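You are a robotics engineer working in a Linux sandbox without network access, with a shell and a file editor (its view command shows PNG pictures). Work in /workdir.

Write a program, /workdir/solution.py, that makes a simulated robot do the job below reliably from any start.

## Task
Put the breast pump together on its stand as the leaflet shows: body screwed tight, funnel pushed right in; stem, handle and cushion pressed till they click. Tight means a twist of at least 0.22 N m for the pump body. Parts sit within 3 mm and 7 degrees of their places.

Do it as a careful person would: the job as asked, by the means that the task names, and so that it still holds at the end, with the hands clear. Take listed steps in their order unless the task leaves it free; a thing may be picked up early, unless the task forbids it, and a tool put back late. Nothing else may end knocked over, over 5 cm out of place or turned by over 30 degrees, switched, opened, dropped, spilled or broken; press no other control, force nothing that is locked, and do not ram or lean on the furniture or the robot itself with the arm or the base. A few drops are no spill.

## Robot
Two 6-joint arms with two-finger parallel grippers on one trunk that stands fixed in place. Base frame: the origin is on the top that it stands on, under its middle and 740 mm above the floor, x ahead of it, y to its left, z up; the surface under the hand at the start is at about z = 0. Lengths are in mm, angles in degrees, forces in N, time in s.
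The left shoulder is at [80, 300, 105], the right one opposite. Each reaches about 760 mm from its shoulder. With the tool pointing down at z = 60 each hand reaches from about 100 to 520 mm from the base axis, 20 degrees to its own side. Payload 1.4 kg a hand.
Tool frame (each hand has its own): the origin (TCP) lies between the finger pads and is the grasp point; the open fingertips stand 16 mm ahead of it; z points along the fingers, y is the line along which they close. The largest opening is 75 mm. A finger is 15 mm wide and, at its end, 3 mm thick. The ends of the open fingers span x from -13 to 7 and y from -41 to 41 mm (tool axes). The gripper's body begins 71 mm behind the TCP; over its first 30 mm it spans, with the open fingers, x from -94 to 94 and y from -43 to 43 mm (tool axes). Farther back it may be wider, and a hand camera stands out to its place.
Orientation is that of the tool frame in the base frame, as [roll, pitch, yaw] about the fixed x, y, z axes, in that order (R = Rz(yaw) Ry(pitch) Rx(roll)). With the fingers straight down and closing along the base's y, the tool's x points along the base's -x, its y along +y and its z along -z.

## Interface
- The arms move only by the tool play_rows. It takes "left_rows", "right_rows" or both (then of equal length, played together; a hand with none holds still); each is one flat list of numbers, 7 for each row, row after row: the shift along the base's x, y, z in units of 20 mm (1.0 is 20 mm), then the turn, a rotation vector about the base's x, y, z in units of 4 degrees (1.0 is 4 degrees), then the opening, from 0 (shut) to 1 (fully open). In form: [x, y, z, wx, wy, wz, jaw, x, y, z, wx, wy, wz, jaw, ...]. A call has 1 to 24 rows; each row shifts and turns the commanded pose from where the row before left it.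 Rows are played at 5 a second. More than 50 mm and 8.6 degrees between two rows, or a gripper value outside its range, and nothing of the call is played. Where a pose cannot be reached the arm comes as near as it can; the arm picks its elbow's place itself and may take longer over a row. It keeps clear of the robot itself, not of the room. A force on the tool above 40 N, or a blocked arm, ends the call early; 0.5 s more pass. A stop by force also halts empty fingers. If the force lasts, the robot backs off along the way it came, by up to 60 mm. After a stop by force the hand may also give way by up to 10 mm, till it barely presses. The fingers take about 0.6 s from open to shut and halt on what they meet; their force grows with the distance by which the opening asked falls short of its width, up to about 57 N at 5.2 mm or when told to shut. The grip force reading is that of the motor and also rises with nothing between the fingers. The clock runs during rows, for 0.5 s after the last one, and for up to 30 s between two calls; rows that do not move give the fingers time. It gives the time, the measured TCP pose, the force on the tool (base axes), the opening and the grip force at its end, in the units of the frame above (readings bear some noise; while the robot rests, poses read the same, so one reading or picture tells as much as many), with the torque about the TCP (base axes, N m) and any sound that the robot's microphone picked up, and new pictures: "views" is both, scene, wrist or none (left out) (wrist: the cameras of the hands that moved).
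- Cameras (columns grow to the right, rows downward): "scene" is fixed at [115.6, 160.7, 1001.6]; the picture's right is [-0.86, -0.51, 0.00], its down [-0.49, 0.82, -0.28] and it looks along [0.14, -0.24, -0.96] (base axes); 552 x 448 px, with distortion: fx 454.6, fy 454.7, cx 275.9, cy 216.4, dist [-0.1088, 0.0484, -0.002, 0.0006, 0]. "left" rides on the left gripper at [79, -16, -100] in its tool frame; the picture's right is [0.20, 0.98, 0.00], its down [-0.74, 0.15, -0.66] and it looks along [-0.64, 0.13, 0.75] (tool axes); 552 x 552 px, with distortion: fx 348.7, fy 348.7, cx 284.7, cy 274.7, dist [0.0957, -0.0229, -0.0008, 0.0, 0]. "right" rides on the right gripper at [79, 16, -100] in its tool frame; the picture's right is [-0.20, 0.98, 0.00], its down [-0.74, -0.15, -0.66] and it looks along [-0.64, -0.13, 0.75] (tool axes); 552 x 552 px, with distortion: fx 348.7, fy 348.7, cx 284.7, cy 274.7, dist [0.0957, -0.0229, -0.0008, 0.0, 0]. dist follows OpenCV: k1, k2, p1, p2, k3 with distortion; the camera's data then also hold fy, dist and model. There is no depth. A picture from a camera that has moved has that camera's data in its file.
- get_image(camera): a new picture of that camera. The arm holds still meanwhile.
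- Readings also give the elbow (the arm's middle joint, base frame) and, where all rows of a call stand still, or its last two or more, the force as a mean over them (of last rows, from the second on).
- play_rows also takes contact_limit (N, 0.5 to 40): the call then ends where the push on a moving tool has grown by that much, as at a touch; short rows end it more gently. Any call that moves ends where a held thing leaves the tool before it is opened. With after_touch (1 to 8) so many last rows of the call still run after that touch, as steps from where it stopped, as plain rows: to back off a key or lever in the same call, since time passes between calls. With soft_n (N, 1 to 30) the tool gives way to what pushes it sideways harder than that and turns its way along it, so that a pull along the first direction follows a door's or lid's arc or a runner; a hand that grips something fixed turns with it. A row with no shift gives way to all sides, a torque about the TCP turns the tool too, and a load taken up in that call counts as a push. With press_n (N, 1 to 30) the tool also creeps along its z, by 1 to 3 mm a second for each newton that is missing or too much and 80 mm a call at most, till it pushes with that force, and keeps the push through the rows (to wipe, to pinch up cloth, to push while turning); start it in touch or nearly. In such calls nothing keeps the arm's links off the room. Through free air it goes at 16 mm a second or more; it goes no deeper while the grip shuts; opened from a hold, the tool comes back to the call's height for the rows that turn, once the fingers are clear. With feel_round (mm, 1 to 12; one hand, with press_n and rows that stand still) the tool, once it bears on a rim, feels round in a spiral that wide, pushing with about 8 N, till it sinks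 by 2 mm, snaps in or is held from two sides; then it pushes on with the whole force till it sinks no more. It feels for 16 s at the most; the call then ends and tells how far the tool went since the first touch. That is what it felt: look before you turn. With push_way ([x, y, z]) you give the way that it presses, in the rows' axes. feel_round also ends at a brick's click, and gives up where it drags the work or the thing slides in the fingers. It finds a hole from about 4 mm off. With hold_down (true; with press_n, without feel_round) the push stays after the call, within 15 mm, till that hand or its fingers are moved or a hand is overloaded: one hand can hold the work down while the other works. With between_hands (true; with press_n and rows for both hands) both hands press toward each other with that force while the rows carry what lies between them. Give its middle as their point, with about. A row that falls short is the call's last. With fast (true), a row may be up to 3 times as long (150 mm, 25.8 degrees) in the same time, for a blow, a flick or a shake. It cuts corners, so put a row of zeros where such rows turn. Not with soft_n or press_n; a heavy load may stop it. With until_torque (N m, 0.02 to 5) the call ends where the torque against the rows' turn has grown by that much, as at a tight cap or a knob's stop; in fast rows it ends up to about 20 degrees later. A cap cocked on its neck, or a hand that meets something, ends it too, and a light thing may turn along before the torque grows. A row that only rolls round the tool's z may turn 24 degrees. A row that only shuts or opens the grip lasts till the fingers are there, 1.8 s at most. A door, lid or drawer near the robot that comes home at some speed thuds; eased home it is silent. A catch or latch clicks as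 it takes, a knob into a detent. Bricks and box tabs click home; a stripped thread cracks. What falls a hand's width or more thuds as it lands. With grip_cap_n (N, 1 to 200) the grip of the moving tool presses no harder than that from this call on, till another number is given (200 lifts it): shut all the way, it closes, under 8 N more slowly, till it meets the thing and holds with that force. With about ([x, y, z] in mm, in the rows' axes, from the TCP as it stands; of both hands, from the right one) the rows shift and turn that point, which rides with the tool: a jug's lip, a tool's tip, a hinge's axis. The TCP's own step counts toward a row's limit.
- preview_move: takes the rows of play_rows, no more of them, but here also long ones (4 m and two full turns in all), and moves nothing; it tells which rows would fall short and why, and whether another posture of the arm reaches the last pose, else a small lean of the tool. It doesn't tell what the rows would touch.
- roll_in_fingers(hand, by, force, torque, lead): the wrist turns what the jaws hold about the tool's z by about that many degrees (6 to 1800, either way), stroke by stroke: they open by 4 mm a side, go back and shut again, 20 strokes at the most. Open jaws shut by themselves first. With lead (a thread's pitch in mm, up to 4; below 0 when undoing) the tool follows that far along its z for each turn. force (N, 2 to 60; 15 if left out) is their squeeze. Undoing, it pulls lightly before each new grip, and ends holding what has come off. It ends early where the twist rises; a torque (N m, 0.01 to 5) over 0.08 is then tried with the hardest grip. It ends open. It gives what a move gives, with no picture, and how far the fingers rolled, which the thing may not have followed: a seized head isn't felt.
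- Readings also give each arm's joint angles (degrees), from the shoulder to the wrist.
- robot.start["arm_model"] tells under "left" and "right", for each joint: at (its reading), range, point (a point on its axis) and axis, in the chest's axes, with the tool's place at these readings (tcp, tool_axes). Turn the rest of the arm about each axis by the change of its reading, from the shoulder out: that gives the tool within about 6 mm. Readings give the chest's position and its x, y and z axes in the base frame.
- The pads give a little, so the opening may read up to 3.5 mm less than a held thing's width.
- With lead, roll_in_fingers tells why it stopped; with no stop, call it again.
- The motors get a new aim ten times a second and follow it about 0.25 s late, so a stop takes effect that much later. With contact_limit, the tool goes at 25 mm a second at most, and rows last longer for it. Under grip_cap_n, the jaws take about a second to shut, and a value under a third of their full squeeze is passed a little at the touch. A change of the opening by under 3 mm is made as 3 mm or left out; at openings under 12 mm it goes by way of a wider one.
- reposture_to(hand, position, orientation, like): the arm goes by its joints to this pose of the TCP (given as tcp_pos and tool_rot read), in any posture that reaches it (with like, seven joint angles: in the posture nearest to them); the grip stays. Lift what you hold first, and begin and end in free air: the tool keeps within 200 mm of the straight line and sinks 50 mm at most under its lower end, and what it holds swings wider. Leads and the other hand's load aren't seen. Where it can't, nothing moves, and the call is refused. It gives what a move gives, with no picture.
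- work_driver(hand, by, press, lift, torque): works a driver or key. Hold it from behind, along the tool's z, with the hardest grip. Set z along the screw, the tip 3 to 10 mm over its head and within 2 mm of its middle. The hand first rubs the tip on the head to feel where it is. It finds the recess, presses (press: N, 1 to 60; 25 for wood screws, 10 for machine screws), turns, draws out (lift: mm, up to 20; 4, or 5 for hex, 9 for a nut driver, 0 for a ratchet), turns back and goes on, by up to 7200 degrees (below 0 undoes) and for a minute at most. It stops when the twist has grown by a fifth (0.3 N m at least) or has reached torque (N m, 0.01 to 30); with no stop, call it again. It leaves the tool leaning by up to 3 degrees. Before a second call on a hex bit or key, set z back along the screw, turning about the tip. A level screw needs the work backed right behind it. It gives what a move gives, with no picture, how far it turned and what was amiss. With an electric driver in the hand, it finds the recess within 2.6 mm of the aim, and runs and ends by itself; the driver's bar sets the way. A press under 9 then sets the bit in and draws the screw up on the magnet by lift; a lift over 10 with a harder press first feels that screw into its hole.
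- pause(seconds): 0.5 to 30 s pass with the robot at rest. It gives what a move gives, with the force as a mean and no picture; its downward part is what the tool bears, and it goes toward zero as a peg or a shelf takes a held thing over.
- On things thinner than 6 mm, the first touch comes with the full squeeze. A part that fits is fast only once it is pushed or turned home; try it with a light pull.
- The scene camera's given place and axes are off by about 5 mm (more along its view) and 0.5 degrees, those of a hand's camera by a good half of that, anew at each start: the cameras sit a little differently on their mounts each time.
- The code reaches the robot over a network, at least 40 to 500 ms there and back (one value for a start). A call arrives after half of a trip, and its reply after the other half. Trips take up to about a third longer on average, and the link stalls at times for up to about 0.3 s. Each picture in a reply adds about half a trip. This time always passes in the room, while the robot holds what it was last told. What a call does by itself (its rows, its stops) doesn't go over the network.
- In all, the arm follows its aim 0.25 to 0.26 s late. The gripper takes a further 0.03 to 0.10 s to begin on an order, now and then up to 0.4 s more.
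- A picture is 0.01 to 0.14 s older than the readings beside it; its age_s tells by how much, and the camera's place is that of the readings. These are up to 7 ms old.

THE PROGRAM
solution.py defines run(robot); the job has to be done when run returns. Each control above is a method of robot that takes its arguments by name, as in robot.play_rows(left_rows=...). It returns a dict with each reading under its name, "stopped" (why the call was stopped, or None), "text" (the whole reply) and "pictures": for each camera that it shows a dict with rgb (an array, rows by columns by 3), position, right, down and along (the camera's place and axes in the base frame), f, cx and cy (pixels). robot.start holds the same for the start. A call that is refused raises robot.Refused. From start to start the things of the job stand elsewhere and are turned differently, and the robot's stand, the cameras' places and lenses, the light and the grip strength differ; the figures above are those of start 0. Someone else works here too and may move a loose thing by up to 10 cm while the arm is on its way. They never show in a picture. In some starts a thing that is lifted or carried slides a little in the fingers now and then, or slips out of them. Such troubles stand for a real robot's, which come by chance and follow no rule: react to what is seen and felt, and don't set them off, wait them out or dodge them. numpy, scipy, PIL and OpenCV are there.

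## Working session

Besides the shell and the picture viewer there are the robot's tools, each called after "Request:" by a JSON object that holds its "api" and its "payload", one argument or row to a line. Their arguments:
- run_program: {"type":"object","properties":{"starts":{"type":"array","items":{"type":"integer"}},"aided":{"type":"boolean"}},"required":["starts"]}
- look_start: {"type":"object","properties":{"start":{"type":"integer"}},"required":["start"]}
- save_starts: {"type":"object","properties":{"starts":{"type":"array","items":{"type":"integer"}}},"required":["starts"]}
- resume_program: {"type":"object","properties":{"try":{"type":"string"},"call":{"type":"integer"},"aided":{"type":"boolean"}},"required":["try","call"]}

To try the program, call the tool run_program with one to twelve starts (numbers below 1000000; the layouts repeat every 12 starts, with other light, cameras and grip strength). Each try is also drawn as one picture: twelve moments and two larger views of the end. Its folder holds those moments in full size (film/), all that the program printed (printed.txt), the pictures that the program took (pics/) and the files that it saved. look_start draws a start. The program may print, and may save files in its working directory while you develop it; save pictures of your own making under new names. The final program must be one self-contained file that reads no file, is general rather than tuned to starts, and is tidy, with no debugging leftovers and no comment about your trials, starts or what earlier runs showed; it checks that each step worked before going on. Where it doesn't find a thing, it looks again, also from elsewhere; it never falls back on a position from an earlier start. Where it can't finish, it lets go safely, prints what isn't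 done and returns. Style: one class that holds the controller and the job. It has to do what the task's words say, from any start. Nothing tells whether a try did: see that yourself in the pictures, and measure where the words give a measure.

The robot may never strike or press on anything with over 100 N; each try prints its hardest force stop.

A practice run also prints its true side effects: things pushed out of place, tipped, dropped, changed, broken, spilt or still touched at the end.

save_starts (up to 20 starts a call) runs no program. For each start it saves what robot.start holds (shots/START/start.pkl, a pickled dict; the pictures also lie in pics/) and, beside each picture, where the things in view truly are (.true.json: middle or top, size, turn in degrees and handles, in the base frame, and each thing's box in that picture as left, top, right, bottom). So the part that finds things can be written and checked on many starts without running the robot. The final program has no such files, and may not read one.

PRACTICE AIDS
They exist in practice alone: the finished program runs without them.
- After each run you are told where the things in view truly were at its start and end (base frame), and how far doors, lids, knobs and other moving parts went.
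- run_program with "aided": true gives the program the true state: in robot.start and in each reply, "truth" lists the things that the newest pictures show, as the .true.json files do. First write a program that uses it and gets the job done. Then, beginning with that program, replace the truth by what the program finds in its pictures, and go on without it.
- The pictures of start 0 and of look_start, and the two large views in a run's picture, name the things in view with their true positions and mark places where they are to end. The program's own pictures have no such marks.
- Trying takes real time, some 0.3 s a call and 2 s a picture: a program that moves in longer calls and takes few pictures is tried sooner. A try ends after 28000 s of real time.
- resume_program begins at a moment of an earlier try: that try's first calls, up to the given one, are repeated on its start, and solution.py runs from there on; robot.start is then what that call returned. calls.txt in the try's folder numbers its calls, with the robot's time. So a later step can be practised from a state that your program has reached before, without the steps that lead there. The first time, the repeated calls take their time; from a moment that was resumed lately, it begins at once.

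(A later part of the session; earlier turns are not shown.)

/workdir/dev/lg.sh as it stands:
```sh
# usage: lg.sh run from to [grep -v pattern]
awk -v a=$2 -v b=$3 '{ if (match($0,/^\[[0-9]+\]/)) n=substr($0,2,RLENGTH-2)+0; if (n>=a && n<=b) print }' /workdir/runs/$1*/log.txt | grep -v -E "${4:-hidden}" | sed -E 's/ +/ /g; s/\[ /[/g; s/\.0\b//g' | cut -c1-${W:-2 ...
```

Request:
{"api": "run_program", "payload": {
  "starts": [92,94,95,96,97,98,99,100,101,102,103,105],
  "aided": true
}}

```text
start 92: the program ran to its end; ended at 785 s after 516 calls; force stops 0; side effects: none; picture: runs/061_start92/film.png
truly, at the start (base frame, mm): pump stand middle [305.0, -36.0, 12.0], turned 102.0 degrees; milk collecting bottle middle [394.0, 177.0, 52.0], turned -95.0 degrees; duckbill valve middle [255.0, 197.0, 23.0], turned -141.0 degrees; pump diaphragm middle [316.0, -190.0, 15.0], turned 88.0 degrees; pump funnel middle [381.0, -298.0, 39.0], turned -101.0 degrees; pump body middle [394.0, 283.0, 51.0], turned -95.0 degrees; pull stem middle [294.0, -339.0, 21.0], turned -101.0 degrees; pump handle middle [429.0, -381.0, 56.0], turned -101.0 degrees; funnel cushion middle [348.0, -395.0, 19.0], turned -101.0 degrees; blue drying tray middle [366.0, -348.0, 53.0], turned -101.0 degrees; grey drying tray middle [345.0, 242.0, 16.0], turned -95.0 degrees; folded blue t-shirt middle [594.0, 344.0, 30.0], turned 91.0 degrees; folded grey t-shirt middle [598.0, 351.0, 10.0], turned 89.0 degrees; yellow whale t-shirt middle [604.0, -447.0, 33.0], its own corners (two of the hem, then the upper outer ends) [[692.0, -412.0, 13.0], [610.0, -407.0, 2.0], [527.0, -379.0, 4.0], [639.0, -539.0, 1.0]], the middle of its top edge [523.0, -485.0, 6.0],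 21% lying open; breast pump leaflet middle [621.0, -84.0, 133.0], turned -86.0 degrees
truly, at the end (base frame, mm): pump stand middle [304.0, -32.0, 12.0], turned 101.0 degrees; milk collecting bottle middle [304.0, -32.0, 53.0], turned -137.0 degrees; pump funnel middle [281.0, -79.0, 164.0], turned -62.0 degrees; pump body middle [300.0, -41.0, 136.0], turned 64.0 degrees; pull stem middle [305.0, -32.0, 202.0], turned -39.0 degrees; pump handle middle [314.0, -12.0, 145.0], turned 63.0 degrees; funnel cushion middle [270.0, -101.0, 180.0], turned -139.0 degrees; blue drying tray middle [366.0, -350.0, 53.0], turned -101.0 degrees; grey drying tray middle [345.0, 242.0, 16.0], turned -95.0 degrees; folded blue t-shirt middle [594.0, 344.0, 30.0], turned 91.0 degrees; folded grey t-shirt middle [598.0, 351.0, 10.0], turned 89.0 degrees; yellow whale t-shirt middle [604.0, -447.0, 33.0], its own corners (two of the hem, then the upper outer ends) [[692.0, -412.0, 13.0], [610.0, -407.0, 2.0], [527.0, -379.0, 4.0], [639.0, -539.0, 1.0]], the middle of its top edge [523.0, -485.0, 6.0], 21% lying open
trouble: the handle is not where it was

start 94: the program ran to its end; ended at 794 s after 528 calls; force stops 0; side effects: none; picture: runs/061_start94/film.png
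truly, at the start (base frame, mm): pump stand middle [397.0, 180.0, 12.0], turned 132.0 degrees; milk collecting bottle middle [394.0, 379.0, 52.0], turned -91.0 degrees; duckbill valve middle [311.0, 335.0, 17.0], turned 177.0 degrees; pump diaphragm middle [206.0, -13.0, 15.0], turned 102.0 degrees; pump funnel middle [355.0, -68.0, 39.0], turned -90.0 degrees; pump body middle [386.0, 485.0, 51.0], turned -91.0 degrees; pull stem middle [278.0, -125.0, 21.0], turned -90.0 degrees; pump handle middle [418.0, -140.0, 56.0], turned -90.0 degrees; funnel cushion middle [342.0, -170.0, 19.0], turned -90.0 degrees; grey drying tray middle [340.0, 440.0, 16.0], turned -91.0 degrees; blue drying tray middle [350.0, -120.0, 53.0], turned -90.0 degrees; yellow whale t-shirt middle [604.0, -247.0, 33.0], its own corners (two of the hem, then the upper outer ends) [[692.0, -212.0, 13.0], [610.0, -207.0, 2.0], [527.0, -179.0, 4.0], [639.0, -339.0, 1.0]], the middle of its top edge [523.0, -285.0, 6.0], 21% lying open; breast pump leaflet middle [636.0, 131.0, 133.0], turned -88.0 degrees; folded blue t-shirt middle [594.0, 544.0, 30.0], turned 91.0 degrees; folded grey t-shirt middle [598.0, 551.0, 10.0], turned 89.0 degrees
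truly, at the end (base frame, mm): pump stand middle [397.0, 182.0, 12.0], turned 131.0 degrees; milk collecting bottle middle [397.0, 182.0, 53.0], turned 154.0 degrees; pump funnel middle [377.0, 133.0, 164.0], turned -57.0 degrees; pump body middle [393.0, 173.0, 136.0], turned 68.0 degrees; pull stem middle [396.0, 182.0, 202.0], turned -35.0 degrees; pump handle middle [405.0, 203.0, 145.0], turned 69.0 degrees; funnel cushion middle [368.0, 110.0, 180.0], turned -172.0 degrees; grey drying tray middle [340.0, 440.0, 16.0], turned -91.0 degrees; blue drying tray middle [350.0, -119.0, 53.0], turned -90.0 degrees; yellow whale t-shirt middle [604.0, -247.0, 33.0], its own corners (two of the hem, then the upper outer ends) [[692.0, -212.0, 13.0], [610.0, -207.0, 2.0], [527.0, -179.0, 4.0], [639.0, -339.0, 1.0]], the middle of its top edge [523.0, -285.0, 6.0], 21% lying open

start 95: the program ran to its end; ended at 905 s after 511 calls; force stops 0; side effects: none; picture: runs/061_start95/film.png
truly, at the start (base frame, mm): pump stand middle [415.0, 212.0, 12.0], turned 157.0 degrees; milk collecting bottle middle [405.0, 380.0, 52.0], turned -90.0 degrees; duckbill valve middle [299.0, 247.0, 19.0], turned -48.0 degrees; pump diaphragm middle [218.0, -12.0, 15.0], turned -143.0 degrees; pump funnel middle [359.0, -121.0, 39.0], turned -82.0 degrees; pump body middle [395.0, 485.0, 51.0], turned -90.0 degrees; pull stem middle [291.0, -188.0, 21.0], turned -82.0 degrees; pump handle middle [431.0, -184.0, 56.0], turned -82.0 degrees; funnel cushion middle [360.0, -224.0, 19.0], turned -82.0 degrees; blue drying tray middle [361.0, -173.0, 53.0], turned -82.0 degrees; grey drying tray middle [350.0, 440.0, 16.0], turned -90.0 degrees; yellow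 whale t-shirt middle [604.0, -247.0, 33.0], its own corners (two of the hem, then the upper outer ends) [[692.0, -212.0, 13.0], [610.0, -207.0, 2.0], [527.0, -179.0, 4.0], [639.0, -339.0, 1.0]], the middle of its top edge [523.0, -285.0, 6.0], 21% lying open; breast pump leaflet middle [622.0, 123.0, 133.0], turned -94.0 degrees; folded blue t-shirt middle [594.0, 544.0, 30.0], turned 91.0 degrees; folded grey t-shirt middle [598.0, 551.0, 10.0], turned 89.0 degrees
truly, at the end (base frame, mm): pump stand middle [415.0, 215.0, 12.0], turned 157.0 degrees; milk collecting bottle middle [415.0, 215.0, 53.0], turned 178.0 degrees; pump funnel middle [400.0, 165.0, 164.0], turned -32.0 degrees; pump body middle [412.0, 205.0, 136.0], turned 74.0 degrees; pull stem middle [415.0, 216.0, 202.0], turned -19.0 degrees; pump handle middle [420.0, 236.0, 145.0], turned 75.0 degrees; funnel cushion middle [393.0, 140.0, 180.0], turned -125.0 degrees; grey drying tray middle [350.0, 440.0, 16.0], turned -90.0 degrees; blue drying tray middle [362.0, -174.0, 53.0], turned -82.0 degrees; yellow whale t-shirt middle [604.0, -247.0, 33.0], its own corners (two of the hem, then the upper outer ends) [[692.0, -212.0, 13.0], [610.0, -207.0, 2.0], [527.0, -179.0, 4.0], [639.0, -339.0, 1.0]], the middle of its top edge [523.0, -285.0, 6.0], 21% lying open

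start 96: the program ran to its end; ended at 888 s after 525 calls; force stops 0; side effects: none; picture: runs/061_start96/film.png
truly, at the start (base frame, mm): pump stand middle [407.0, -47.0, 12.0], turned -99.0 degrees; milk collecting bottle middle [405.0, 180.0, 52.0], turned -90.0 degrees; duckbill valve middle [316.0, 194.0, 23.0], turned -164.0 degrees; pump diaphragm middle [294.0, -163.0, 15.0], turned -10.0 degrees; pump funnel middle [354.0, -282.0, 39.0], turned -91.0 degrees; pump body middle [395.0, 285.0, 51.0], turned -90.0 degrees; pull stem middle [276.0, -338.0, 21.0], turned -91.0 degrees; pump handle middle [415.0, -355.0, 56.0], turned -91.0 degrees; funnel cushion middle [339.0, -384.0, 19.0], turned -91.0 degrees; blue drying tray middle [348.0, -334.0, 53.0], turned -91.0 degrees; grey drying tray middle [350.0, 240.0, 16.0], turned -90.0 degrees; folded blue t-shirt middle [594.0, 344.0, 30.0], turned 91.0 degrees; folded grey t-shirt middle [598.0, 351.0, 10.0], turned 89.0 degrees; yellow whale t-shirt middle [604.0, -447.0, 33.0], its own corners (two of the hem, then the upper outer ends) [[692.0, -412.0, 13.0], [610.0, -407.0, 2.0], [527.0, -379.0, 4.0], [639.0, -539.0, 1.0]], the middle of its top edge [523.0, -485.0, 6.0], 21% lying open; breast pump leaflet middle [621.0, 5.0, 133.0], turned -87.0 degrees
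truly, at the end (base frame, mm): pump stand middle [407.0, -40.0, 12.0], turned -102.0 degrees; milk collecting bottle middle [407.0, -40.0, 53.0], turned 118.0 degrees; pump funnel middle [376.0, -82.0, 164.0], turned -53.0 degrees; pump body middle [401.0, -48.0, 136.0], turned 54.0 degrees; pull stem middle [407.0, -40.0, 202.0], turned -39.0 degrees; pump handle middle [420.0, -22.0, 145.0], turned 54.0 degrees; funnel cushion middle [361.0, -102.0, 180.0], turned 12.0 degrees; blue drying tray middle [348.0, -335.0, 53.0], turned -91.0 degrees; grey drying tray middle [350.0, 240.0, 16.0], turned -90.0 degrees; folded blue t-shirt middle [594.0, 344.0, 30.0], turned 91.0 degrees; folded grey t-shirt middle [598.0, 351.0, 10.0], turned 89.0 degrees; yellow whale t-shirt middle [604.0, -447.0, 33.0], its own corners (two of the hem, then the upper outer ends) [[692.0, -412.0, 13.0], [610.0, -407.0, 2.0], [527.0, -379.0, 4.0], [639.0, -539.0, 1.0]], the middle of its top edge [523.0, -485.0, 6.0], 21% lying open

start 97: the program ran to its end; ended at 1187 s after 632 calls; force stops 0; side effects: none; picture: runs/061_start97/film.png
truly, at the start (base frame, mm): pump stand middle [341.0, -38.0, 12.0], turned 69.0 degrees; milk collecting bottle middle [404.0, 177.0, 52.0], turned -92.0 degrees; duckbill valve middle [335.0, 228.0, 23.0], turned 166.0 degrees; pump diaphragm middle [244.0, -186.0, 15.0], turned 170.0 degrees; pump funnel middle [356.0, -290.0, 39.0], turned -91.0 degrees; pump body middle [397.0, 283.0, 51.0], turned -92.0 degrees; pull stem middle [278.0, -345.0, 21.0], turned -91.0 degrees; pump handle middle [417.0, -363.0, 56.0], turned -91.0 degrees; funnel cushion middle [341.0, -391.0, 19.0], turned -91.0 degrees; blue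 drying tray middle [350.0, -341.0, 53.0], turned -91.0 degrees; grey drying tray middle [351.0, 238.0, 16.0], turned -92.0 degrees; folded blue t-shirt middle [594.0, 344.0, 30.0], turned 91.0 degrees; folded grey t-shirt middle [598.0, 351.0, 10.0], turned 89.0 degrees; yellow whale t-shirt middle [604.0, -447.0, 33.0], its own corners (two of the hem, then the upper outer ends) [[692.0, -412.0, 13.0], [610.0, -407.0, 2.0], [527.0, -379.0, 4.0], [639.0, -539.0, 1.0]], the middle of its top edge [523.0, -485.0, 6.0], 21% lying open; breast pump leaflet middle [616.0, -56.0, 133.0], turned -93.0 degrees
truly, at the end (base frame, mm): pump stand middle [340.0, -35.0, 12.0], turned 67.0 degrees; milk collecting bottle middle [340.0, -35.0, 53.0], turned 89.0 degrees; pump funnel middle [307.0, -75.0, 164.0], turned -41.0 degrees; pump body middle [334.0, -43.0, 136.0], turned 51.0 degrees; pull stem middle [340.0, -34.0, 202.0], turned -29.0 degrees; pump handle middle [355.0, -18.0, 145.0], turned 49.0 degrees; funnel cushion middle [291.0, -95.0, 180.0], turned 155.0 degrees; blue drying tray middle [350.0, -343.0, 53.0], turned -91.0 degrees; grey drying tray middle [351.0, 238.0, 16.0], turned -92.0 degrees; folded blue t-shirt middle [594.0, 344.0, 30.0], turned 91.0 degrees; folded grey t-shirt middle [598.0, 351.0, 10.0], turned 89.0 degrees; yellow whale t-shirt middle [604.0, -447.0, 33.0], its own corners (two of the hem, then the upper outer ends) [[692.0, -412.0, 13.0], [610.0, -407.0, 2.0], [527.0, -379.0, 4.0], [639.0, -539.0, 1.0]], the middle of its top edge [523.0, -485.0, 6.0], 21% lying open

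start 98: the program ran to its end; ended at 801 s after 499 calls; force stops 0; side effects: none; picture: runs/061_start98/film.png
truly, at the start (base frame, mm): pump stand middle [357.0, -36.0, 12.0], turned 11.0 degrees; milk collecting bottle middle [342.0, 235.0, 52.0], turned -93.0 degrees; duckbill valve middle [254.0, 161.0, 19.0], turned 124.0 degrees; pump diaphragm middle [222.0, -118.0, 15.0], turned 139.0 degrees; pump funnel middle [320.0, -228.0, 39.0], turned -91.0 degrees; pump body middle [337.0, 341.0, 51.0], turned -93.0 degrees; pull stem middle [242.0, -284.0, 21.0], turned -91.0 degrees; pump handle middle [382.0, -301.0, 56.0], turned -91.0 degrees; funnel cushion middle [306.0, -330.0, 19.0], turned -91.0 degrees; blue drying tray middle [314.0, -280.0, 53.0], turned -91.0 degrees; grey drying tray middle [290.0, 298.0, 16.0], turned -93.0 degrees; folded blue t-shirt middle [544.0, 394.0, 30.0], turned 91.0 degrees; yellow whale t-shirt middle [554.0, -397.0, 33.0], its own corners (two of the hem, then the upper outer ends) [[642.0, -362.0, 13.0], [560.0, -357.0, 2.0], [477.0, -329.0, 4.0], [589.0, -489.0, 1.0]], the middle of its top edge [473.0, -435.0, 6.0], 21% lying open; folded grey t-shirt middle [548.0, 401.0, 10.0], turned 89.0 degrees; breast pump leaflet middle [583.0, -30.0, 133.0], turned -87.0 degrees
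truly, at the end (base frame, mm): pump stand middle [356.0, -35.0, 12.0], turned 10.0 degrees; milk collecting bottle middle [357.0, -35.0, 53.0], turned 168.0 degrees; pump funnel middle [324.0, -76.0, 164.0], turned -70.0 degrees; pump body middle [350.0, -43.0, 136.0], turned 51.0 degrees; pull stem middle [357.0, -35.0, 202.0], turned -32.0 degrees; pump handle middle [371.0, -18.0, 145.0], turned 49.0 degrees; funnel cushion middle [308.0, -96.0, 180.0], turned -31.0 degrees; grey drying tray middle [290.0, 298.0, 16.0], turned -93.0 degrees; blue drying tray middle [315.0, -281.0, 53.0], turned -91.0 degrees; folded blue t-shirt middle [544.0, 394.0, 30.0], turned 91.0 degrees; yellow whale t-shirt middle [554.0, -397.0, 33.0], its own corners (two of the hem, then the upper outer ends) [[642.0, -362.0, 13.0], [560.0, -357.0, 2.0], [477.0, -329.0, 4.0], [589.0, -489.0, 1.0]], the middle of its top edge [473.0, -435.0, 6.0], 21% lying open; folded grey t-shirt middle [548.0, 401.0, 10.0], turned 89.0 degrees

start 99: the program ran to its end; ended at 764 s after 484 calls; force stops 0; side effects: none; picture: runs/061_start99/film.png
truly, at the start (base frame, mm): pump stand middle [223.0, -57.0, 12.0], turned -46.0 degrees; milk collecting bottle middle [305.0, 180.0, 52.0], turned -90.0 degrees; duckbill valve middle [126.0, 105.0, 19.0], turned -170.0 degrees; pump diaphragm middle [234.0, -170.0, 15.0], turned -67.0 degrees; pump funnel middle [255.0, -318.0, 39.0], turned -80.0 degrees; pump body middle [295.0, 285.0, 51.0], turned -90.0 degrees; pull stem middle [189.0, -387.0, 21.0], turned -80.0 degrees; pump handle middle [329.0, -379.0, 56.0], turned -80.0 degrees; funnel cushion middle [259.0, -421.0, 19.0], turned -80.0 degrees; folded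 blue t-shirt middle [494.0, 344.0, 30.0], turned 91.0 degrees; folded grey t-shirt middle [498.0, 351.0, 10.0], turned 89.0 degrees; blue drying tray middle [259.0, -370.0, 53.0], turned -80.0 degrees; grey drying tray middle [250.0, 240.0, 16.0], turned -90.0 degrees; yellow whale t-shirt middle [504.0, -447.0, 33.0], its own corners (two of the hem, then the upper outer ends) [[592.0, -412.0, 13.0], [510.0, -407.0, 2.0], [427.0, -379.0, 4.0], [539.0, -539.0, 1.0]], the middle of its top edge [423.0, -485.0, 6.0], 21% lying open; breast pump leaflet middle [527.0, -29.0, 133.0], turned -85.0 degrees
truly, at the end (base frame, mm): pump stand middle [222.0, -57.0, 12.0], turned -46.0 degrees; milk collecting bottle middle [223.0, -57.0, 53.0], turned 167.0 degrees; pump funnel middle [213.0, -108.0, 164.0], turned -26.0 degrees; pump body middle [221.0, -67.0, 136.0], turned 80.0 degrees; pull stem middle [223.0, -56.0, 202.0], turned 40.0 degrees; pump handle middle [227.0, -35.0, 145.0], turned 78.0 degrees; funnel cushion middle [208.0, -133.0, 180.0], turned -153.0 degrees; blue drying tray middle [261.0, -371.0, 53.0], turned -80.0 degrees; grey drying tray middle [250.0, 240.0, 16.0], turned -90.0 degrees; folded blue t-shirt middle [494.0, 344.0, 30.0], turned 91.0 degrees; yellow whale t-shirt middle [504.0, -447.0, 33.0], its own corners (two of the hem, then the upper outer ends) [[592.0, -412.0, 13.0], [510.0, -407.0, 2.0], [427.0, -379.0, 4.0], [539.0, -539.0, 1.0]], the middle of its top edge [423.0, -485.0, 6.0], 21% lying open; folded grey t-shirt middle [498.0, 351.0, 10.0], turned 89.0 degrees

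start 100: the program ran to its end; ended at 958 s after 508 calls; force stops 0; side effects: none; picture: runs/061_start100/film.png
truly, at the start (base frame, mm): pump stand middle [298.0, 152.0, 12.0], turned -156.0 degrees; milk collecting bottle middle [344.0, 362.0, 52.0], turned -95.0 degrees; duckbill valve middle [219.0, 373.0, 23.0], turned 88.0 degrees; pump diaphragm middle [160.0, 18.0, 15.0], turned -94.0 degrees; pump funnel middle [317.0, -90.0, 39.0], turned -95.0 degrees; pump body middle [342.0, 468.0, 51.0], turned -95.0 degrees; pull stem middle [236.0, -141.0, 21.0], turned -95.0 degrees; pump handle middle [374.0, -167.0, 56.0], turned -95.0 degrees; funnel cushion middle [296.0, -191.0, 19.0], turned -95.0 degrees; yellow whale t-shirt middle [554.0, -247.0, 33.0], its own corners (two of the hem, then the upper outer ends) [[642.0, -212.0, 13.0], [560.0, -207.0, 2.0], [477.0, -179.0, 4.0], [589.0, -339.0, 1.0]], the middle of its top edge [473.0, -285.0, 6.0], 21% lying open; grey drying tray middle [294.0, 427.0, 16.0], turned -95.0 degrees; blue drying tray middle [308.0, -142.0, 53.0], turned -95.0 degrees; breast pump leaflet middle [566.0, 153.0, 133.0], turned -95.0 degrees; folded blue t-shirt middle [544.0, 544.0, 30.0], turned 91.0 degrees; folded grey t-shirt middle [548.0, 551.0, 10.0], turned 89.0 degrees
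truly, at the end (base frame, mm): pump stand middle [298.0, 155.0, 12.0], turned -157.0 degrees; milk collecting bottle middle [297.0, 155.0, 53.0], turned 153.0 degrees; pump funnel middle [274.0, 108.0, 164.0], turned -63.0 degrees; pump body middle [293.0, 146.0, 136.0], turned 64.0 degrees; pull stem middle [297.0, 155.0, 202.0], turned -48.0 degrees; pump handle middle [307.0, 175.0, 145.0], turned 64.0 degrees; funnel cushion middle [262.0, 86.0, 180.0], turned 173.0 degrees; grey drying tray middle [294.0, 427.0, 16.0], turned -95.0 degrees; blue drying tray middle [308.0, -141.0, 53.0], turned -95.0 degrees; yellow whale t-shirt middle [554.0, -247.0, 33.0], its own corners (two of the hem, then the upper outer ends) [[642.0, -212.0, 13.0], [560.0, -207.0, 2.0], [477.0, -179.0, 4.0], [589.0, -339.0, 1.0]], the middle of its top edge [473.0, -285.0, 6.0], 21% lying open; breast pump leaflet middle [566.0, 153.0, 133.0], turned -95.0 degrees; folded blue t-shirt middle [544.0, 544.0, 30.0], turned 91.0 degrees; folded grey t-shirt middle [548.0, 551.0, 10.0], turned 89.0 degrees

start 101: the program ran to its end; ended at 753 s after 486 calls; force stops 0; side effects: none; picture: runs/061_start101/film.png
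truly, at the start (base frame, mm): pump stand middle [390.0, -48.0, 12.0], turned -74.0 degrees; milk collecting bottle middle [405.0, 180.0, 52.0], turned -90.0 degrees; duckbill valve middle [291.0, 150.0, 23.0], turned 12.0 degrees; pump diaphragm middle [314.0, -174.0, 15.0], turned -55.0 degrees; pump funnel middle [357.0, -300.0, 39.0], turned -84.0 degrees; pump body middle [395.0, 285.0, 51.0], turned -90.0 degrees; pull stem middle [286.0, -364.0, 21.0], turned -84.0 degrees; pump handle middle [427.0, -365.0, 56.0], turned -84.0 degrees; funnel cushion middle [354.0, -403.0, 19.0], turned -84.0 degrees; blue drying tray middle [357.0, -352.0, 53.0], turned -84.0 degrees; grey drying tray middle [350.0, 240.0, 16.0], turned -90.0 degrees; folded blue t-shirt middle [594.0, 344.0, 30.0], turned 91.0 degrees; folded grey t-shirt middle [598.0, 351.0, 10.0], turned 89.0 degrees; yellow whale t-shirt middle [604.0, -447.0, 33.0], its own corners (two of the hem, then the upper outer ends) [[692.0, -412.0, 13.0], [610.0, -407.0, 2.0], [527.0, -379.0, 4.0], [639.0, -539.0, 1.0]], the middle of its top edge [523.0, -485.0, 6.0], 21% lying open; breast pump leaflet middle [607.0, -82.0, 133.0], turned -90.0 degrees
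truly, at the end (base frame, mm): pump stand middle [391.0, -45.0, 12.0], turned -75.0 degrees; milk collecting bottle middle [391.0, -44.0, 53.0], turned 141.0 degrees; pump funnel middle [364.0, -90.0, 164.0], turned -32.0 degrees; pump body middle [386.0, -53.0, 136.0], turned 60.0 degrees; pull stem middle [390.0, -44.0, 202.0], turned -29.0 degrees; pump handle middle [402.0, -25.0, 145.0], turned 60.0 degrees; funnel cushion middle [351.0, -111.0, 180.0], turned -123.0 degrees; blue drying tray middle [358.0, -354.0, 53.0], turned -84.0 degrees; grey drying tray middle [350.0, 240.0, 16.0], turned -90.0 degrees; folded blue t-shirt middle [594.0, 344.0, 30.0], turned 91.0 degrees; folded grey t-shirt middle [598.0, 351.0, 10.0], turned 89.0 degrees; yellow whale t-shirt middle [604.0, -447.0, 33.0], its own corners (two of the hem, then the upper outer ends) [[692.0, -412.0, 13.0], [610.0, -407.0, 2.0], [527.0, -379.0, 4.0], [639.0, -539.0, 1.0]], the middle of its top edge [523.0, -485.0, 6.0], 21% lying open

start 102: the program ran to its end; ended at 1258 s after 807 calls; force stops 0; side effects: none; picture: runs/061_start102/film.png
truly, at the start (base frame, mm): pump stand middle [307.0, 202.0, 12.0], turned -31.0 degrees; milk collecting bottle middle [305.0, 430.0, 52.0], turned -90.0 degrees; duckbill valve middle [102.0, 475.0, 19.0], turned -125.0 degrees; pump diaphragm middle [111.0, 12.0, 15.0], turned -24.0 degrees; pump funnel middle [268.0, -32.0, 39.0], turned -87.0 degrees; pull stem middle [193.0, -93.0, 21.0], turned -87.0 degrees; pump handle middle [334.0, -101.0, 56.0], turned -87.0 degrees; funnel cushion middle [259.0, -135.0, 19.0], turned -87.0 degrees; breast pump leaflet middle [538.0, 221.0, 133.0], turned -91.0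 degrees; yellow whale t-shirt middle [504.0, -197.0, 33.0], its own corners (two of the hem, then the upper outer ends) [[592.0, -162.0, 13.0], [510.0, -157.0, 2.0], [427.0, -129.0, 4.0], [539.0, -289.0, 1.0]], the middle of its top edge [423.0, -235.0, 6.0], 21% lying open; blue drying tray middle [265.0, -85.0, 53.0], turned -87.0 degrees; grey drying tray middle [250.0, 490.0, 16.0], turned -90.0 degrees; folded blue t-shirt middle [494.0, 594.0, 30.0], turned 91.0 degrees; folded grey t-shirt middle [498.0, 601.0, 10.0], turned 89.0 degrees
truly, at the end (base frame, mm): pump stand middle [307.0, 207.0, 12.0], turned -36.0 degrees; milk collecting bottle middle [307.0, 207.0, 53.0], turned 11.0 degrees; pump funnel middle [287.0, 255.0, 164.0], turned 9.0 degrees; pump body middle [303.0, 216.0, 136.0], turned -67.0 degrees; pull stem middle [308.0, 207.0, 202.0], turned -35.0 degrees; pump handle middle [316.0, 187.0, 145.0], turned -67.0 degrees; funnel cushion middle [277.0, 278.0, 180.0], turned -5.0 degrees; grey drying tray middle [250.0, 490.0, 16.0], turned -90.0 degrees; blue drying tray middle [266.0, -83.0, 53.0], turned -87.0 degrees; breast pump leaflet middle [538.0, 221.0, 133.0], turned -91.0 degrees; yellow whale t-shirt middle [504.0, -197.0, 33.0], its own corners (two of the hem, then the upper outer ends) [[592.0, -162.0, 13.0], [510.0, -157.0, 2.0], [427.0, -129.0, 4.0], [539.0, -289.0, 1.0]], the middle of its top edge [423.0, -235.0, 6.0], 21% lying open; folded blue t-shirt middle [494.0, 594.0, 30.0], turned 91.0 degrees; folded grey t-shirt middle [498.0, 601.0, 10.0], turned 89.0 degrees
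trouble: the cushion is not home
trouble: the cushion is not home
trouble: the cushion is not home

start 103: the program ran to its end; ended at 811 s after 529 calls; force stops 0; side effects: none; picture: runs/061_start103/film.png
truly, at the start (base frame, mm): pump stand middle [265.0, 183.0, 12.0], turned 89.0 degrees; milk collecting bottle middle [305.0, 380.0, 52.0], turned -90.0 degrees; pump diaphragm middle [149.0, 33.0, 15.0], turned 55.0 degrees; pump funnel middle [260.0, -105.0, 39.0], turned -91.0 degrees; pump body middle [295.0, 485.0, 51.0], turned -90.0 degrees; pull stem middle [181.0, -160.0, 21.0], turned -91.0 degrees; pump handle middle [321.0, -178.0, 56.0], turned -91.0 degrees; funnel cushion middle [244.0, -207.0, 19.0], turned -91.0 degrees; breast pump leaflet middle [523.0, 211.0, 133.0], turned -92.0 degrees; yellow whale t-shirt middle [504.0, -247.0, 33.0], its own corners (two of the hem, then the upper outer ends) [[592.0, -212.0, 13.0], [510.0, -207.0, 2.0], [427.0, -179.0, 4.0], [539.0, -339.0, 1.0]], the middle of its top edge [423.0, -285.0, 6.0], 21% lying open; blue drying tray middle [253.0, -157.0, 53.0], turned -91.0 degrees; grey drying tray middle [250.0, 440.0, 16.0], turned -90.0 degrees; folded blue t-shirt middle [494.0, 544.0, 30.0], turned 91.0 degrees; folded grey t-shirt middle [498.0, 551.0, 10.0], turned 89.0 degrees
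truly, at the end (base frame, mm): pump stand middle [262.0, 182.0, 12.0], turned 88.0 degrees; milk collecting bottle middle [262.0, 182.0, 53.0], turned 164.0 degrees; pump funnel middle [244.0, 133.0, 164.0], turned -55.0 degrees; pump body middle [258.0, 172.0, 136.0], turned 70.0 degrees; pull stem middle [262.0, 182.0, 202.0], turned -45.0 degrees; pump handle middle [270.0, 202.0, 145.0], turned 69.0 degrees; funnel cushion middle [235.0, 109.0, 180.0], turned -133.0 degrees; grey drying tray middle [250.0, 440.0, 16.0], turned -90.0 degrees; blue drying tray middle [254.0, -157.0, 53.0], turned -91.0 degrees; breast pump leaflet middle [523.0, 211.0, 133.0], turned -92.0 degrees; yellow whale t-shirt middle [504.0, -247.0, 33.0], its own corners (two of the hem, then the upper outer ends) [[592.0, -212.0, 13.0], [510.0, -207.0, 2.0], [427.0, -179.0, 4.0], [539.0, -339.0, 1.0]], the middle of its top edge [423.0, -285.0, 6.0], 21% lying open; folded blue t-shirt middle [494.0, 544.0, 30.0], turned 91.0 degrees; folded grey t-shirt middle [498.0, 551.0, 10.0], turned 89.0 degrees

start 105: the program ran to its end; ended at 847 s after 534 calls; force stops 0; side effects: none; picture: runs/061_start105/film.png
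truly, at the start (base frame, mm): pump stand middle [313.0, -48.0, 12.0], turned 99.0 degrees; milk collecting bottle middle [351.0, 212.0, 52.0], turned -93.0 degrees; duckbill valve middle [239.0, 199.0, 23.0], turned -120.0 degrees; pump diaphragm middle [162.0, -169.0, 15.0], turned -110.0 degrees; pump funnel middle [313.0, -217.0, 39.0], turned -91.0 degrees; pump body middle [346.0, 318.0, 51.0], turned -93.0 degrees; pull stem middle [235.0, -273.0, 21.0], turned -91.0 degrees; pump handle middle [375.0, -290.0, 56.0], turned -91.0 degrees; funnel cushion middle [299.0, -319.0, 19.0], turned -91.0 degrees; grey drying tray middle [299.0, 275.0, 16.0], turned -93.0 degrees; blue drying tray middle [307.0, -269.0, 53.0], turned -91.0 degrees; folded blue t-shirt middle [544.0, 394.0, 30.0], turned 91.0 degrees; folded grey t-shirt middle [548.0, 401.0, 10.0], turned 89.0 degrees; yellow whale t-shirt middle [554.0, -397.0, 33.0], its own corners (two of the hem, then the upper outer ends) [[642.0, -362.0, 13.0], [560.0, -357.0, 2.0], [477.0, -329.0, 4.0], [589.0, -489.0, 1.0]], the middle of its top edge [473.0, -435.0, 6.0], 21% lying open; breast pump leaflet middle [579.0, -39.0, 133.0], turned -93.0 degrees
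truly, at the end (base frame, mm): pump stand middle [323.0, -50.0, 12.0], turned 98.0 degrees; milk collecting bottle middle [323.0, -49.0, 53.0], turned 168.0 degrees; pump funnel middle [294.0, -93.0, 164.0], turned -70.0 degrees; pump body middle [317.0, -58.0, 136.0], turned 57.0 degrees; pull stem middle [323.0, -49.0, 202.0], turned -59.0 degrees; pump handle middle [334.0, -30.0, 145.0], turned 59.0 degrees; funnel cushion middle [280.0, -113.0, 180.0], turned -177.0 degrees; grey drying tray middle [299.0, 275.0, 16.0], turned -93.0 degrees; blue drying tray middle [309.0, -269.0, 53.0], turned -91.0 degrees; folded blue t-shirt middle [544.0, 394.0, 30.0], turned 91.0 degrees; yellow whale t-shirt middle [554.0, -397.0, 33.0], its own corners (two of the hem, then the upper outer ends) [[642.0, -362.0, 13.0], [560.0, -357.0, 2.0], [477.0, -329.0, 4.0], [589.0, -489.0, 1.0]], the middle of its top edge [473.0, -435.0, 6.0], 21% lying open; folded grey t-shirt middle [548.0, 401.0, 10.0], turned 89.0 degrees
trouble: the handle is not where it was
trouble: the handle is not where it was
```

```bash
cd /workdir; cat dev/sum.sh; sh dev/sum.sh 061 | cut -c1-220
```

```text
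# sum.sh RUN: short account of each try of a batch
for d in /workdir/runs/$1_*; do echo "== $(basename $d) $(grep CHECKPOINT $d/log.txt | tail -1)"; grep -E "TROUBLE|Traceback|Error|  ! " $d/log.txt | grep -v "heard: snap" | sed -E "s/\('([a-z_]+)', [0-9]+\)/\1/g" | cut -c1-${W:-170}; grep -B1 -E "heard: snap" $d/log.txt | grep -v -E "snap|^--" | awk '{printf "%s ", $2}'; grep -o "twist.*" $d/log.txt | tr '\n' ' '; echo; done
== 061_start100 [507] CHECKPOINT straighten cpu 61
F16 F16 F19 twist 0.36 at 18.0 
== 061_start101 [485] CHECKPOINT straighten cpu 61
F16 F19 F24 twist 0.43 at 4.0 
== 061_start102 [806] CHECKPOINT straighten cpu 92
[667] TROUBLE the cushion is not home [mount]
[712] TROUBLE the cushion is not home [mount]
[756] TROUBLE the cushion is not home [mount]
F12 F19 F28 twist 0.26 at 19.0 twist 0.26 at 19.0 twist 0.43 at 14.0 
== 061_start103 [528] CHECKPOINT straighten cpu 62
F19 F12 F12 twist 0.39 at 13.0 
== 061_start105 [533] CHECKPOINT straighten cpu 76
[480] TROUBLE the handle is not where it was [mount, poke, press_home, grasp, miss]
[493] TROUBLE the handle is not where it was [mount, poke, press_home, grasp, miss]
F12 F16 F19 twist 0.39 at 5.0 
== 061_start92 [515] CHECKPOINT straighten cpu 68
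[474] TROUBLE the handle is not where it was [mount, poke, press_home, grasp, miss]
F12 F19 F22 twist 0.43 at 6.0 
== 061_start94 [527] CHECKPOINT straighten cpu 64
F12 F22 F19 twist 0.38 at 8.0 
== 061_start95 [510] CHECKPOINT straighten cpu 66
F8 F19 F19 twist 0.36 at 10.0 
== 061_start96 [524] CHECKPOINT straighten cpu 70
F12 F16 F12 twist 0.40 at 17.0 
== 061_start97 [631] CHECKPOINT straighten cpu 76
F12 F16 F22 twist 0.22 at 19.0 twist 0.10 at 19.0 twist 0.40 at 4.0 
== 061_start98 [498] CHECKPOINT straighten cpu 66
F12 F16 F19 twist 0.36 at 16.0 
== 061_start99 [483] CHECKPOINT straighten cpu 65
F12 F19 F16 twist 0.36 at 4.0 
```

```bash
cd /workdir; W=170 sh dev/lg.sh 061_start105 455 520 | head -80; W=170 sh dev/lg.sh 061_start92 465 490
```

```text
[455] left body q0.61 s0.49 sur0 [-0. 0. -0.2 0.1 -0.4 -0. ] d224 r0.3 e[0.2 -3.3 -0.6] t0
[455] left funnel q0.59 s0.63 sur1 [0.3 0.1 -0. -0.4 0. -0.3] d220 r-0.4 e[1. -2.4 -0.2] t56
[455] left cushion q0.52 s0.61 sur0 [0.1 0.2 -0. 0. 0.2 -0.1] d224 r-0.1 e[2.4 -1.2 -0.5] t54
[460] right body q0.58 s0.37 sur1 [-0.7 0.4 -0.2 1.2 0.2 0. ] d231 r1.4 e[0.2 -3.3 -0.6] t0
[460] right funnel q0.63 s0.42 sur1 [0.1 0.6 -0.3 0.7 -0.8 1.2] d174 r-1.6 e[0.8 -0.8 0.1] t56
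[460] right cushion q0.66 s0.89 sur3 [0.2 -0.2 0.3 -0.4 -0.5 1. ] d149 r-1.2 e[1.9 -0.8 -0.2] t54
[461] left body q0.58 s0.46 sur1 [0.2 0. -0.2 -0.1 -0.8 -0. ] d224 r0.9 e[-0.4 -2.8 -0.6] t0
[461] left funnel q0.62 s0.63 sur1 [0.2 0.1 0.1 -0.5 0.2 -0.2] d219 r-0.4 e[0.4 -2. -0.4] t56
[461] left cushion q0.56 s0.52 sur0 [-0.2 -0.2 0. 0.1 0.3 -0.2] d221 r-0.2 e[1.9 -0.9 -0.2] t54
[461] in cushion 6 [0.5 7.3 0.1] F [1. -0.8 1.4] gap 45.1
[474] right funnel q0.51 s0.31 sur13 [-1.1 1.3 -0.1 1.2 0.4 0.4] d179 r-0.1 e[-0.4 -0.9 -0.3] t58
[474] right cushion q0.59 s0.91 sur3 [1.5 2.7 0. 1.7 -1.7 3. ] d161 r-4.1 e[1.5 1.3 0.7] t58
[477] GRASP handle left cost 1.3 lean 56 
[479] left handle q0.36 s0.54 sur3 [0.5 0.7 -0.1 -0.9 -0.6 0.4] d133 r1 e[0.7 -3.1 -0.4] t0
[479] left handle q0.46 s0.54 sur16 [-0.1 -0.6 2.8 4.4 0.3 0.5] d133 r-4.6 e[0.7 -3.1 -0.4] t0
[479] left handle q0.43 s0.54 sur1 [0.7 -0.6 1.5 4.9 1.6 0.7] d133 r-5.4 e[0.7 -3.1 -0.4] t0
[480] TROUBLE the handle is not where it was [('mount', 1956), ('poke', 1751), ('press_home', 1711), ('grasp', 1485), ('miss', 1366)]
[480] gap 74.9
[483] scene grey tray q0.60 s0.99 sur3 [0.1 -0.2 0.2 0.8 1.7 -1.5] d1058 r1.6 e[-2.1 -1.8 -1.1] t0
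[483] scene blue tray q0.55 s1.00 sur2 [0.5 0.3 0.1 0.2 1.1 0.4] d1075 r-0 e[-3.9 -2.2 0.2] t0
[483] scene grey tray q0.60 s0.99 sur3 [0.1 -0.2 0.2 0.8 1.7 -1.5] d1058 r1.6 e[-2.1 -1.8 -1.1] t0
[483] scene blue tray q0.54 s1.00 sur3 [0.6 0.3 0.1 0.1 1. 0.7] d1076 r-0.4 e[-4.1 -2.2 0.2] t0
[483] find scene stand 0.61/0.19
[483] FOUND stand scene 0.61 [320.8 -52.3 -0. ] true [323, -51, 12] z[0, 24] t0 y98 err [-2.2 -1.3 -0. ] t0 y0
[486] right funnel q0.47 s0.48 sur2 [-3.9 5.6 4.5 4.1 0.8 0.5] d226 r2 e[-2.9 0.1 -0.3] t57
[486] right funnel q0.45 s0.48 sur1 [-3.3 6. 3.9 3.6 1.5 0.6] d226 r1.8 e[-2.9 0.1 -0.3] t57
[486] right funnel q0.52 s0.35 sur2 [4. -1.2 -4. 10.5 9.9 -1.4] d226 r4.1 e[-2.9 0.1 -0.3] t57
[486] right cushion q0.63 s1.00 sur5 [1.2 -5.8 -0. -6.7 -1.3 2. ] d205 r-5.3 e[3.6 -8.5 -3. ] t57
[486] PLACE cushion [None, True] [6.4 2.1 4.5] true [277, -114, 181] z[138, 223] t57 y-76 err [-0.9 -3.5 1. ] t55.8 y-62
[489] right funnel q0.41 s0.45 sur19 [0.4 -1.3 1.1 -2.9 -2.8 0.5] d177 r-1.7 e[1.5 -6.2 -1.2] t58
[489] right funnel q0.46 s0.44 sur6 [0.2 -2. 1.7 -2.1 -2.8 -0.1] d177 r-1.1 e[1.5 -6.2 -1.2] t58
[489] right funnel q0.48 s0.38 sur1 [0.1 -0.3 -0. -6.6 1. -8.1] d177 r8.1 e[1.5 -6.2 -1.2] t58
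[489] right cushion q0.47 s0.93 sur39 [3.8 1.4 -0. -2.1 -3.6 3.6] d159 r-5.4 e[5.9 -3.1 -0.9] t58
[489] right cushion q0.50 s0.93 sur4 [3.8 1.7 -0.1 -1.9 -4.1 4.3] d159 r-6.3 e[5.9 -3.1 -0.9] t58
[490] GRASP handle left cost 1.2 lean 56 
[492] left handle q0.22 s0.57 sur19 [1.7 -0.1 -4.1 2.6 -7.6 0.4] d133 r0.7 e[-3.3 -1.5 1.4] t0
[492] left handle q0.30 s0.49 sur19 [1.6 2. -6.3 4.6 -6. -2. ] d133 r-0.5 e[-3.3 -1.5 1.4] t0
[492] left handle q0.15 s0.63 sur29 [-0.5 -0.5 0.5 2.8 19. 10.6] d133 r-9.9 e[-3.3 -1.5 1.4] t0
[493] TROUBLE the handle is not where it was [('mount', 1956), ('poke', 1751), ('press_home', 1711), ('grasp', 1485), ('miss', 1366)]
[493] gap 74.9
[496] scene grey tray q0.60 s0.98 sur2 [-0. -0.1 0.2 0.3 0.8 -0.2] d1060 r0.4 e[-0.1 -0.1 -1.2] t0
[496] scene blue tray q0.53 s1.00 sur2 [0.5 0.2 0.1 -0. 0.5 0.6] d1075 r-0.4 e[-1.4 -0.3 -0.2] t0
[496] scene grey tray q0.60 s0.98 sur2 [-0. -0.1 0.2 0.3 0.8 -0.2] d1060 r0.4 e[-0.1 -0.1 -1.2] t0
[496] scene blue tray q0.53 s1.00 sur2 [0.5 0.2 0.1 -0. 0.5 0.6] d1076 r-0.5 e[-1.5 -0.4 -0.1] t0
[496] find scene stand 0.61/0.13
[496] FOUND stand scene 0.61 [322.7 -50.1 -0. ] true [323, -51, 12] z[0, 24] t0 y98 err [-0.3 0.9 -0. ] t0 y7
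[499] right cushion q0.62 s1.00 sur1 [-1.1 -3.5 -0.3 -1.1 1.3 2.4] d203 r-2.9 e[1.1 -0.9 -1.6] t58
[499] PLACE cushion [None, True] [2.2 3.5 2.3] true [279, -116, 181] z[141, 220] t58 y-158 err [0.9 -1. 1.2] t56.6 y-61
[502] right funnel q0.57 s0.40 sur1 [-0. 0.1 0.2 0.4 -0.9 2. ] d177 r-2.2 e[1.7 -0.9 0.1] t58
[502] right cushion q0.58 s0.92 sur12 [2. 0.5 0.3 0.5 -2. 2.8] d159 r-3.8 e[4.2 0.7 0.6] t58
[503] GRASP handle left cost 1.2 lean 56 
[505] left handle q0.41 s0.50 sur8 [-0.2 0.6 -2.5 3.2 -3. -1.7] d132 r-1.1 e[-1.3 -0.8 0.9] t0
[505] left handle q0.41 s0.50 sur5 [-0.2 0.6 -2.5 3.2 -3. -1.7] d132 r-1.1 e[-1.3 -0.8 0.9] t0
[505] left handle q0.42 s0.50 sur1 [0.1 0.5 -2.4 4. -2.7 -1.5] d132 r-1.9 e[-1.3 -0.8 0.9] t0
[508] left handle q0.47 s0.69 sur13 [0.6 0.1 1.1 3.7 0.3 0.3] d127 r-3.7 e[2.9 -0.8 -0.6] t0
[508] left handle q0.47 s0.69 sur10 [0.6 0.1 1.1 3.7 0.3 0.2] d127 r-3.7 e[2.9 -0.8 -0.6] t0
[508] left handle q0.48 s0.69 sur0 [0.6 0.2 1.1 4. 0.3 0.3] d127 r-4 e[2.9 -0.8 -0.6] t0
[512] gap 49
[514] F4 [1.2 -1.1 1.3] off [-1.1 1. -1.4] gap 32.9 | H [2.8 -1.5 3.2] [-2. -1.1 -0.5]
[515] F4 [1. -1.7 1.9] off [-1.1 1.1 -1.5] gap 32.9 | H [2.2 -0.8 3.7] [-2. -1.1 -0.5]
[516] F4 [1.8 0.3 1.9] off [0.1 1.2 -1.3] gap 32.9 | H [2.5 -0.2 3. ] [-2.1 -1.2 -0.4]
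[517] F8 [1.2 -1.1 1.3] off [0.1 1.7 -2.3] gap 32.9 | H [3.8 -0.1 5.8] [-3.3 -2.4 -1. ]
[518] F12 [-2.3 -3.7 2.8] off [1. 2.2 -3.4] gap 32.9 | H [-1. 3.9 2.7] [-3.6 -3.2 -1.4]
[519] F16 [-3.2 -5.6 2.8] off [2. 3.3 -5.4] gap 32.5 | H [3.9 5.3 7.1] [-3.9 -3.3 -1.8]
[520] F19 [-3.2 -7.9 5.9] off [2.9 3.8 -6.4] gap 32.5 | H [0.9 7.5 2.7] [-4.3 -3.4 -2. ]
[469] right funnel q0.28 s0.38 sur6 [1. 1.1 0.1 0.4 -0.2 -0.3] d176 r-0.5 e[1.1 3. 2.5] t57
[469] right funnel q0.34 s0.43 sur7 [-4.1 4.4 0. 1.5 0.7 0.7] d176 r0.8 e[1.1 3. 2.5] t57
[469] right funnel q0.35 s0.67 sur1 [-1.5 0.2 -0.7 7.4 -0.4 8.4] d176 r-7.8 e[1.1 3. 2.5] t57
[469] right cushion q0.53 s0.89 sur6 [0. 1.9 0. 6.5 3.3 1.6] d158 r-0.7 e[1.6 5.7 2. ] t57
[471] GRASP handle left cost 1.2 lean 56 
[473] left handle q0.39 s0.50 sur8 [1.3 0.3 1.9 -1.3 0. 0.4] d125 r0.9 e[5.1 -0.6 1.4] t0
[473] left handle q0.38 s0.50 sur2 [1. 0.6 2.2 -1. -0. 0.7] d125 r0.6 e[5.1 -0.6 1.4] t0
[473] left handle q0.39 s0.50 sur0 [1.4 0.3 1.7 -1.9 -0. 0.4] d125 r1.4 e[5.1 -0.6 1.4] t0
[474] TROUBLE the handle is not where it was [('mount', 1956), ('poke', 1751), ('press_home', 1711), ('grasp', 1485), ('miss', 1366)]
[474] gap 75
[477] scene grey tray q0.56 s1.00 sur1 [-0.2 0.3 0.1 0.1 0.2 0.6] d1076 r-0.6 e[-1.8 -0.1 0.1] t0
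[477] scene blue tray q0.60 s0.96 sur2 [0.4 -0.3 0.3 -0.5 0.6 3.3] d1146 r-3 e[1.3 1.7 -0.5] t0
[477] scene grey tray q0.56 s1.00 sur1 [-0.2 0.3 0.1 0.1 0.2 0.6] d1076 r-0.6 e[-1.8 -0.1 0.1] t0
[477] scene blue tray q0.60 s0.96 sur2 [0.4 -0.3 0.3 -0.5 0.7 3.1] d1146 r-2.8 e[1.3 1.7 -0.5] t0
[477] find scene stand 0.55/0.14
[477] FOUND stand scene 0.55 [302.2 -32.1 0. ] true [304, -34, 12] z[0, 24] t0 y101 err [-1.8 1.9 0. ] t0 y-1
[480] right funnel q0.56 s0.49 sur6 [-3.3 3.4 1.1 8.3 6.4 4.5] d220 r-0.7 e[-3.8 4.6 1. ] t57
[480] right cushion q0.64 s1.00 sur14 [1.2 -3.8 1.2 -11. -5.9 1.5] d204 r-7.5 e[13. -8.5 -1.6] t57
[480] PLACE cushion [None, True] [4.7 0.4 3.1] true [267, -103, 181] z[145, 216] t57 y-24 err [3.5 -1.2 1.8] t55.8 y-58
[483] right funnel q0.48 s0.33 sur2 [0.6 -0.9 -0.3 -0.1 -0.3 0. ] d176 r-0.3 e[4.3 -3.4 1.4] t57
[483] right cushion q0.57 s0.94 sur15 [1.6 -0.1 0.9 -1.3 -2.8 1.8] d158 r-3.2 e[6.3 -1.8 0.5] t57
[485] GRASP handle left cost 1.1 lean 56 
[487] left handle q0.47 s0.52 sur25 [0.3 0.6 0.9 7.1 2. 0.4] d125 r-7.1 e[2.8 -3.6 2.2] t0
[487] left handle q0.48 s0.52 sur22 [1.3 -0.8 0.6 6.8 2.2 -0.4] d125 r-6.9 e[2.8 -3.6 2.2] t0
[487] left handle q0.48 s0.52 sur1 [1.4 -0.9 0.5 7. 2.3 -0.4] d125 r-7.1 e[2.8 -3.6 2.2] t0
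[490] left handle q0.46 s0.68 sur34 [1.4 1.2 -2.6 -2.4 -1.3 1.7] d120 r2.8 e[3.4 -1.2 1.3] t0
[490] left handle q0.41 s0.66 sur16 [0.4 0.4 0.1 4.7 0.8 0.7] d120 r-4.8 e[3.4 -1.2 1.3] t0
[490] left handle q0.41 s0.66 sur0 [0.4 0.5 0.2 4.9 0.9 0.7] d120 r-5 e[3.4 -1.2 1.3] t0
```

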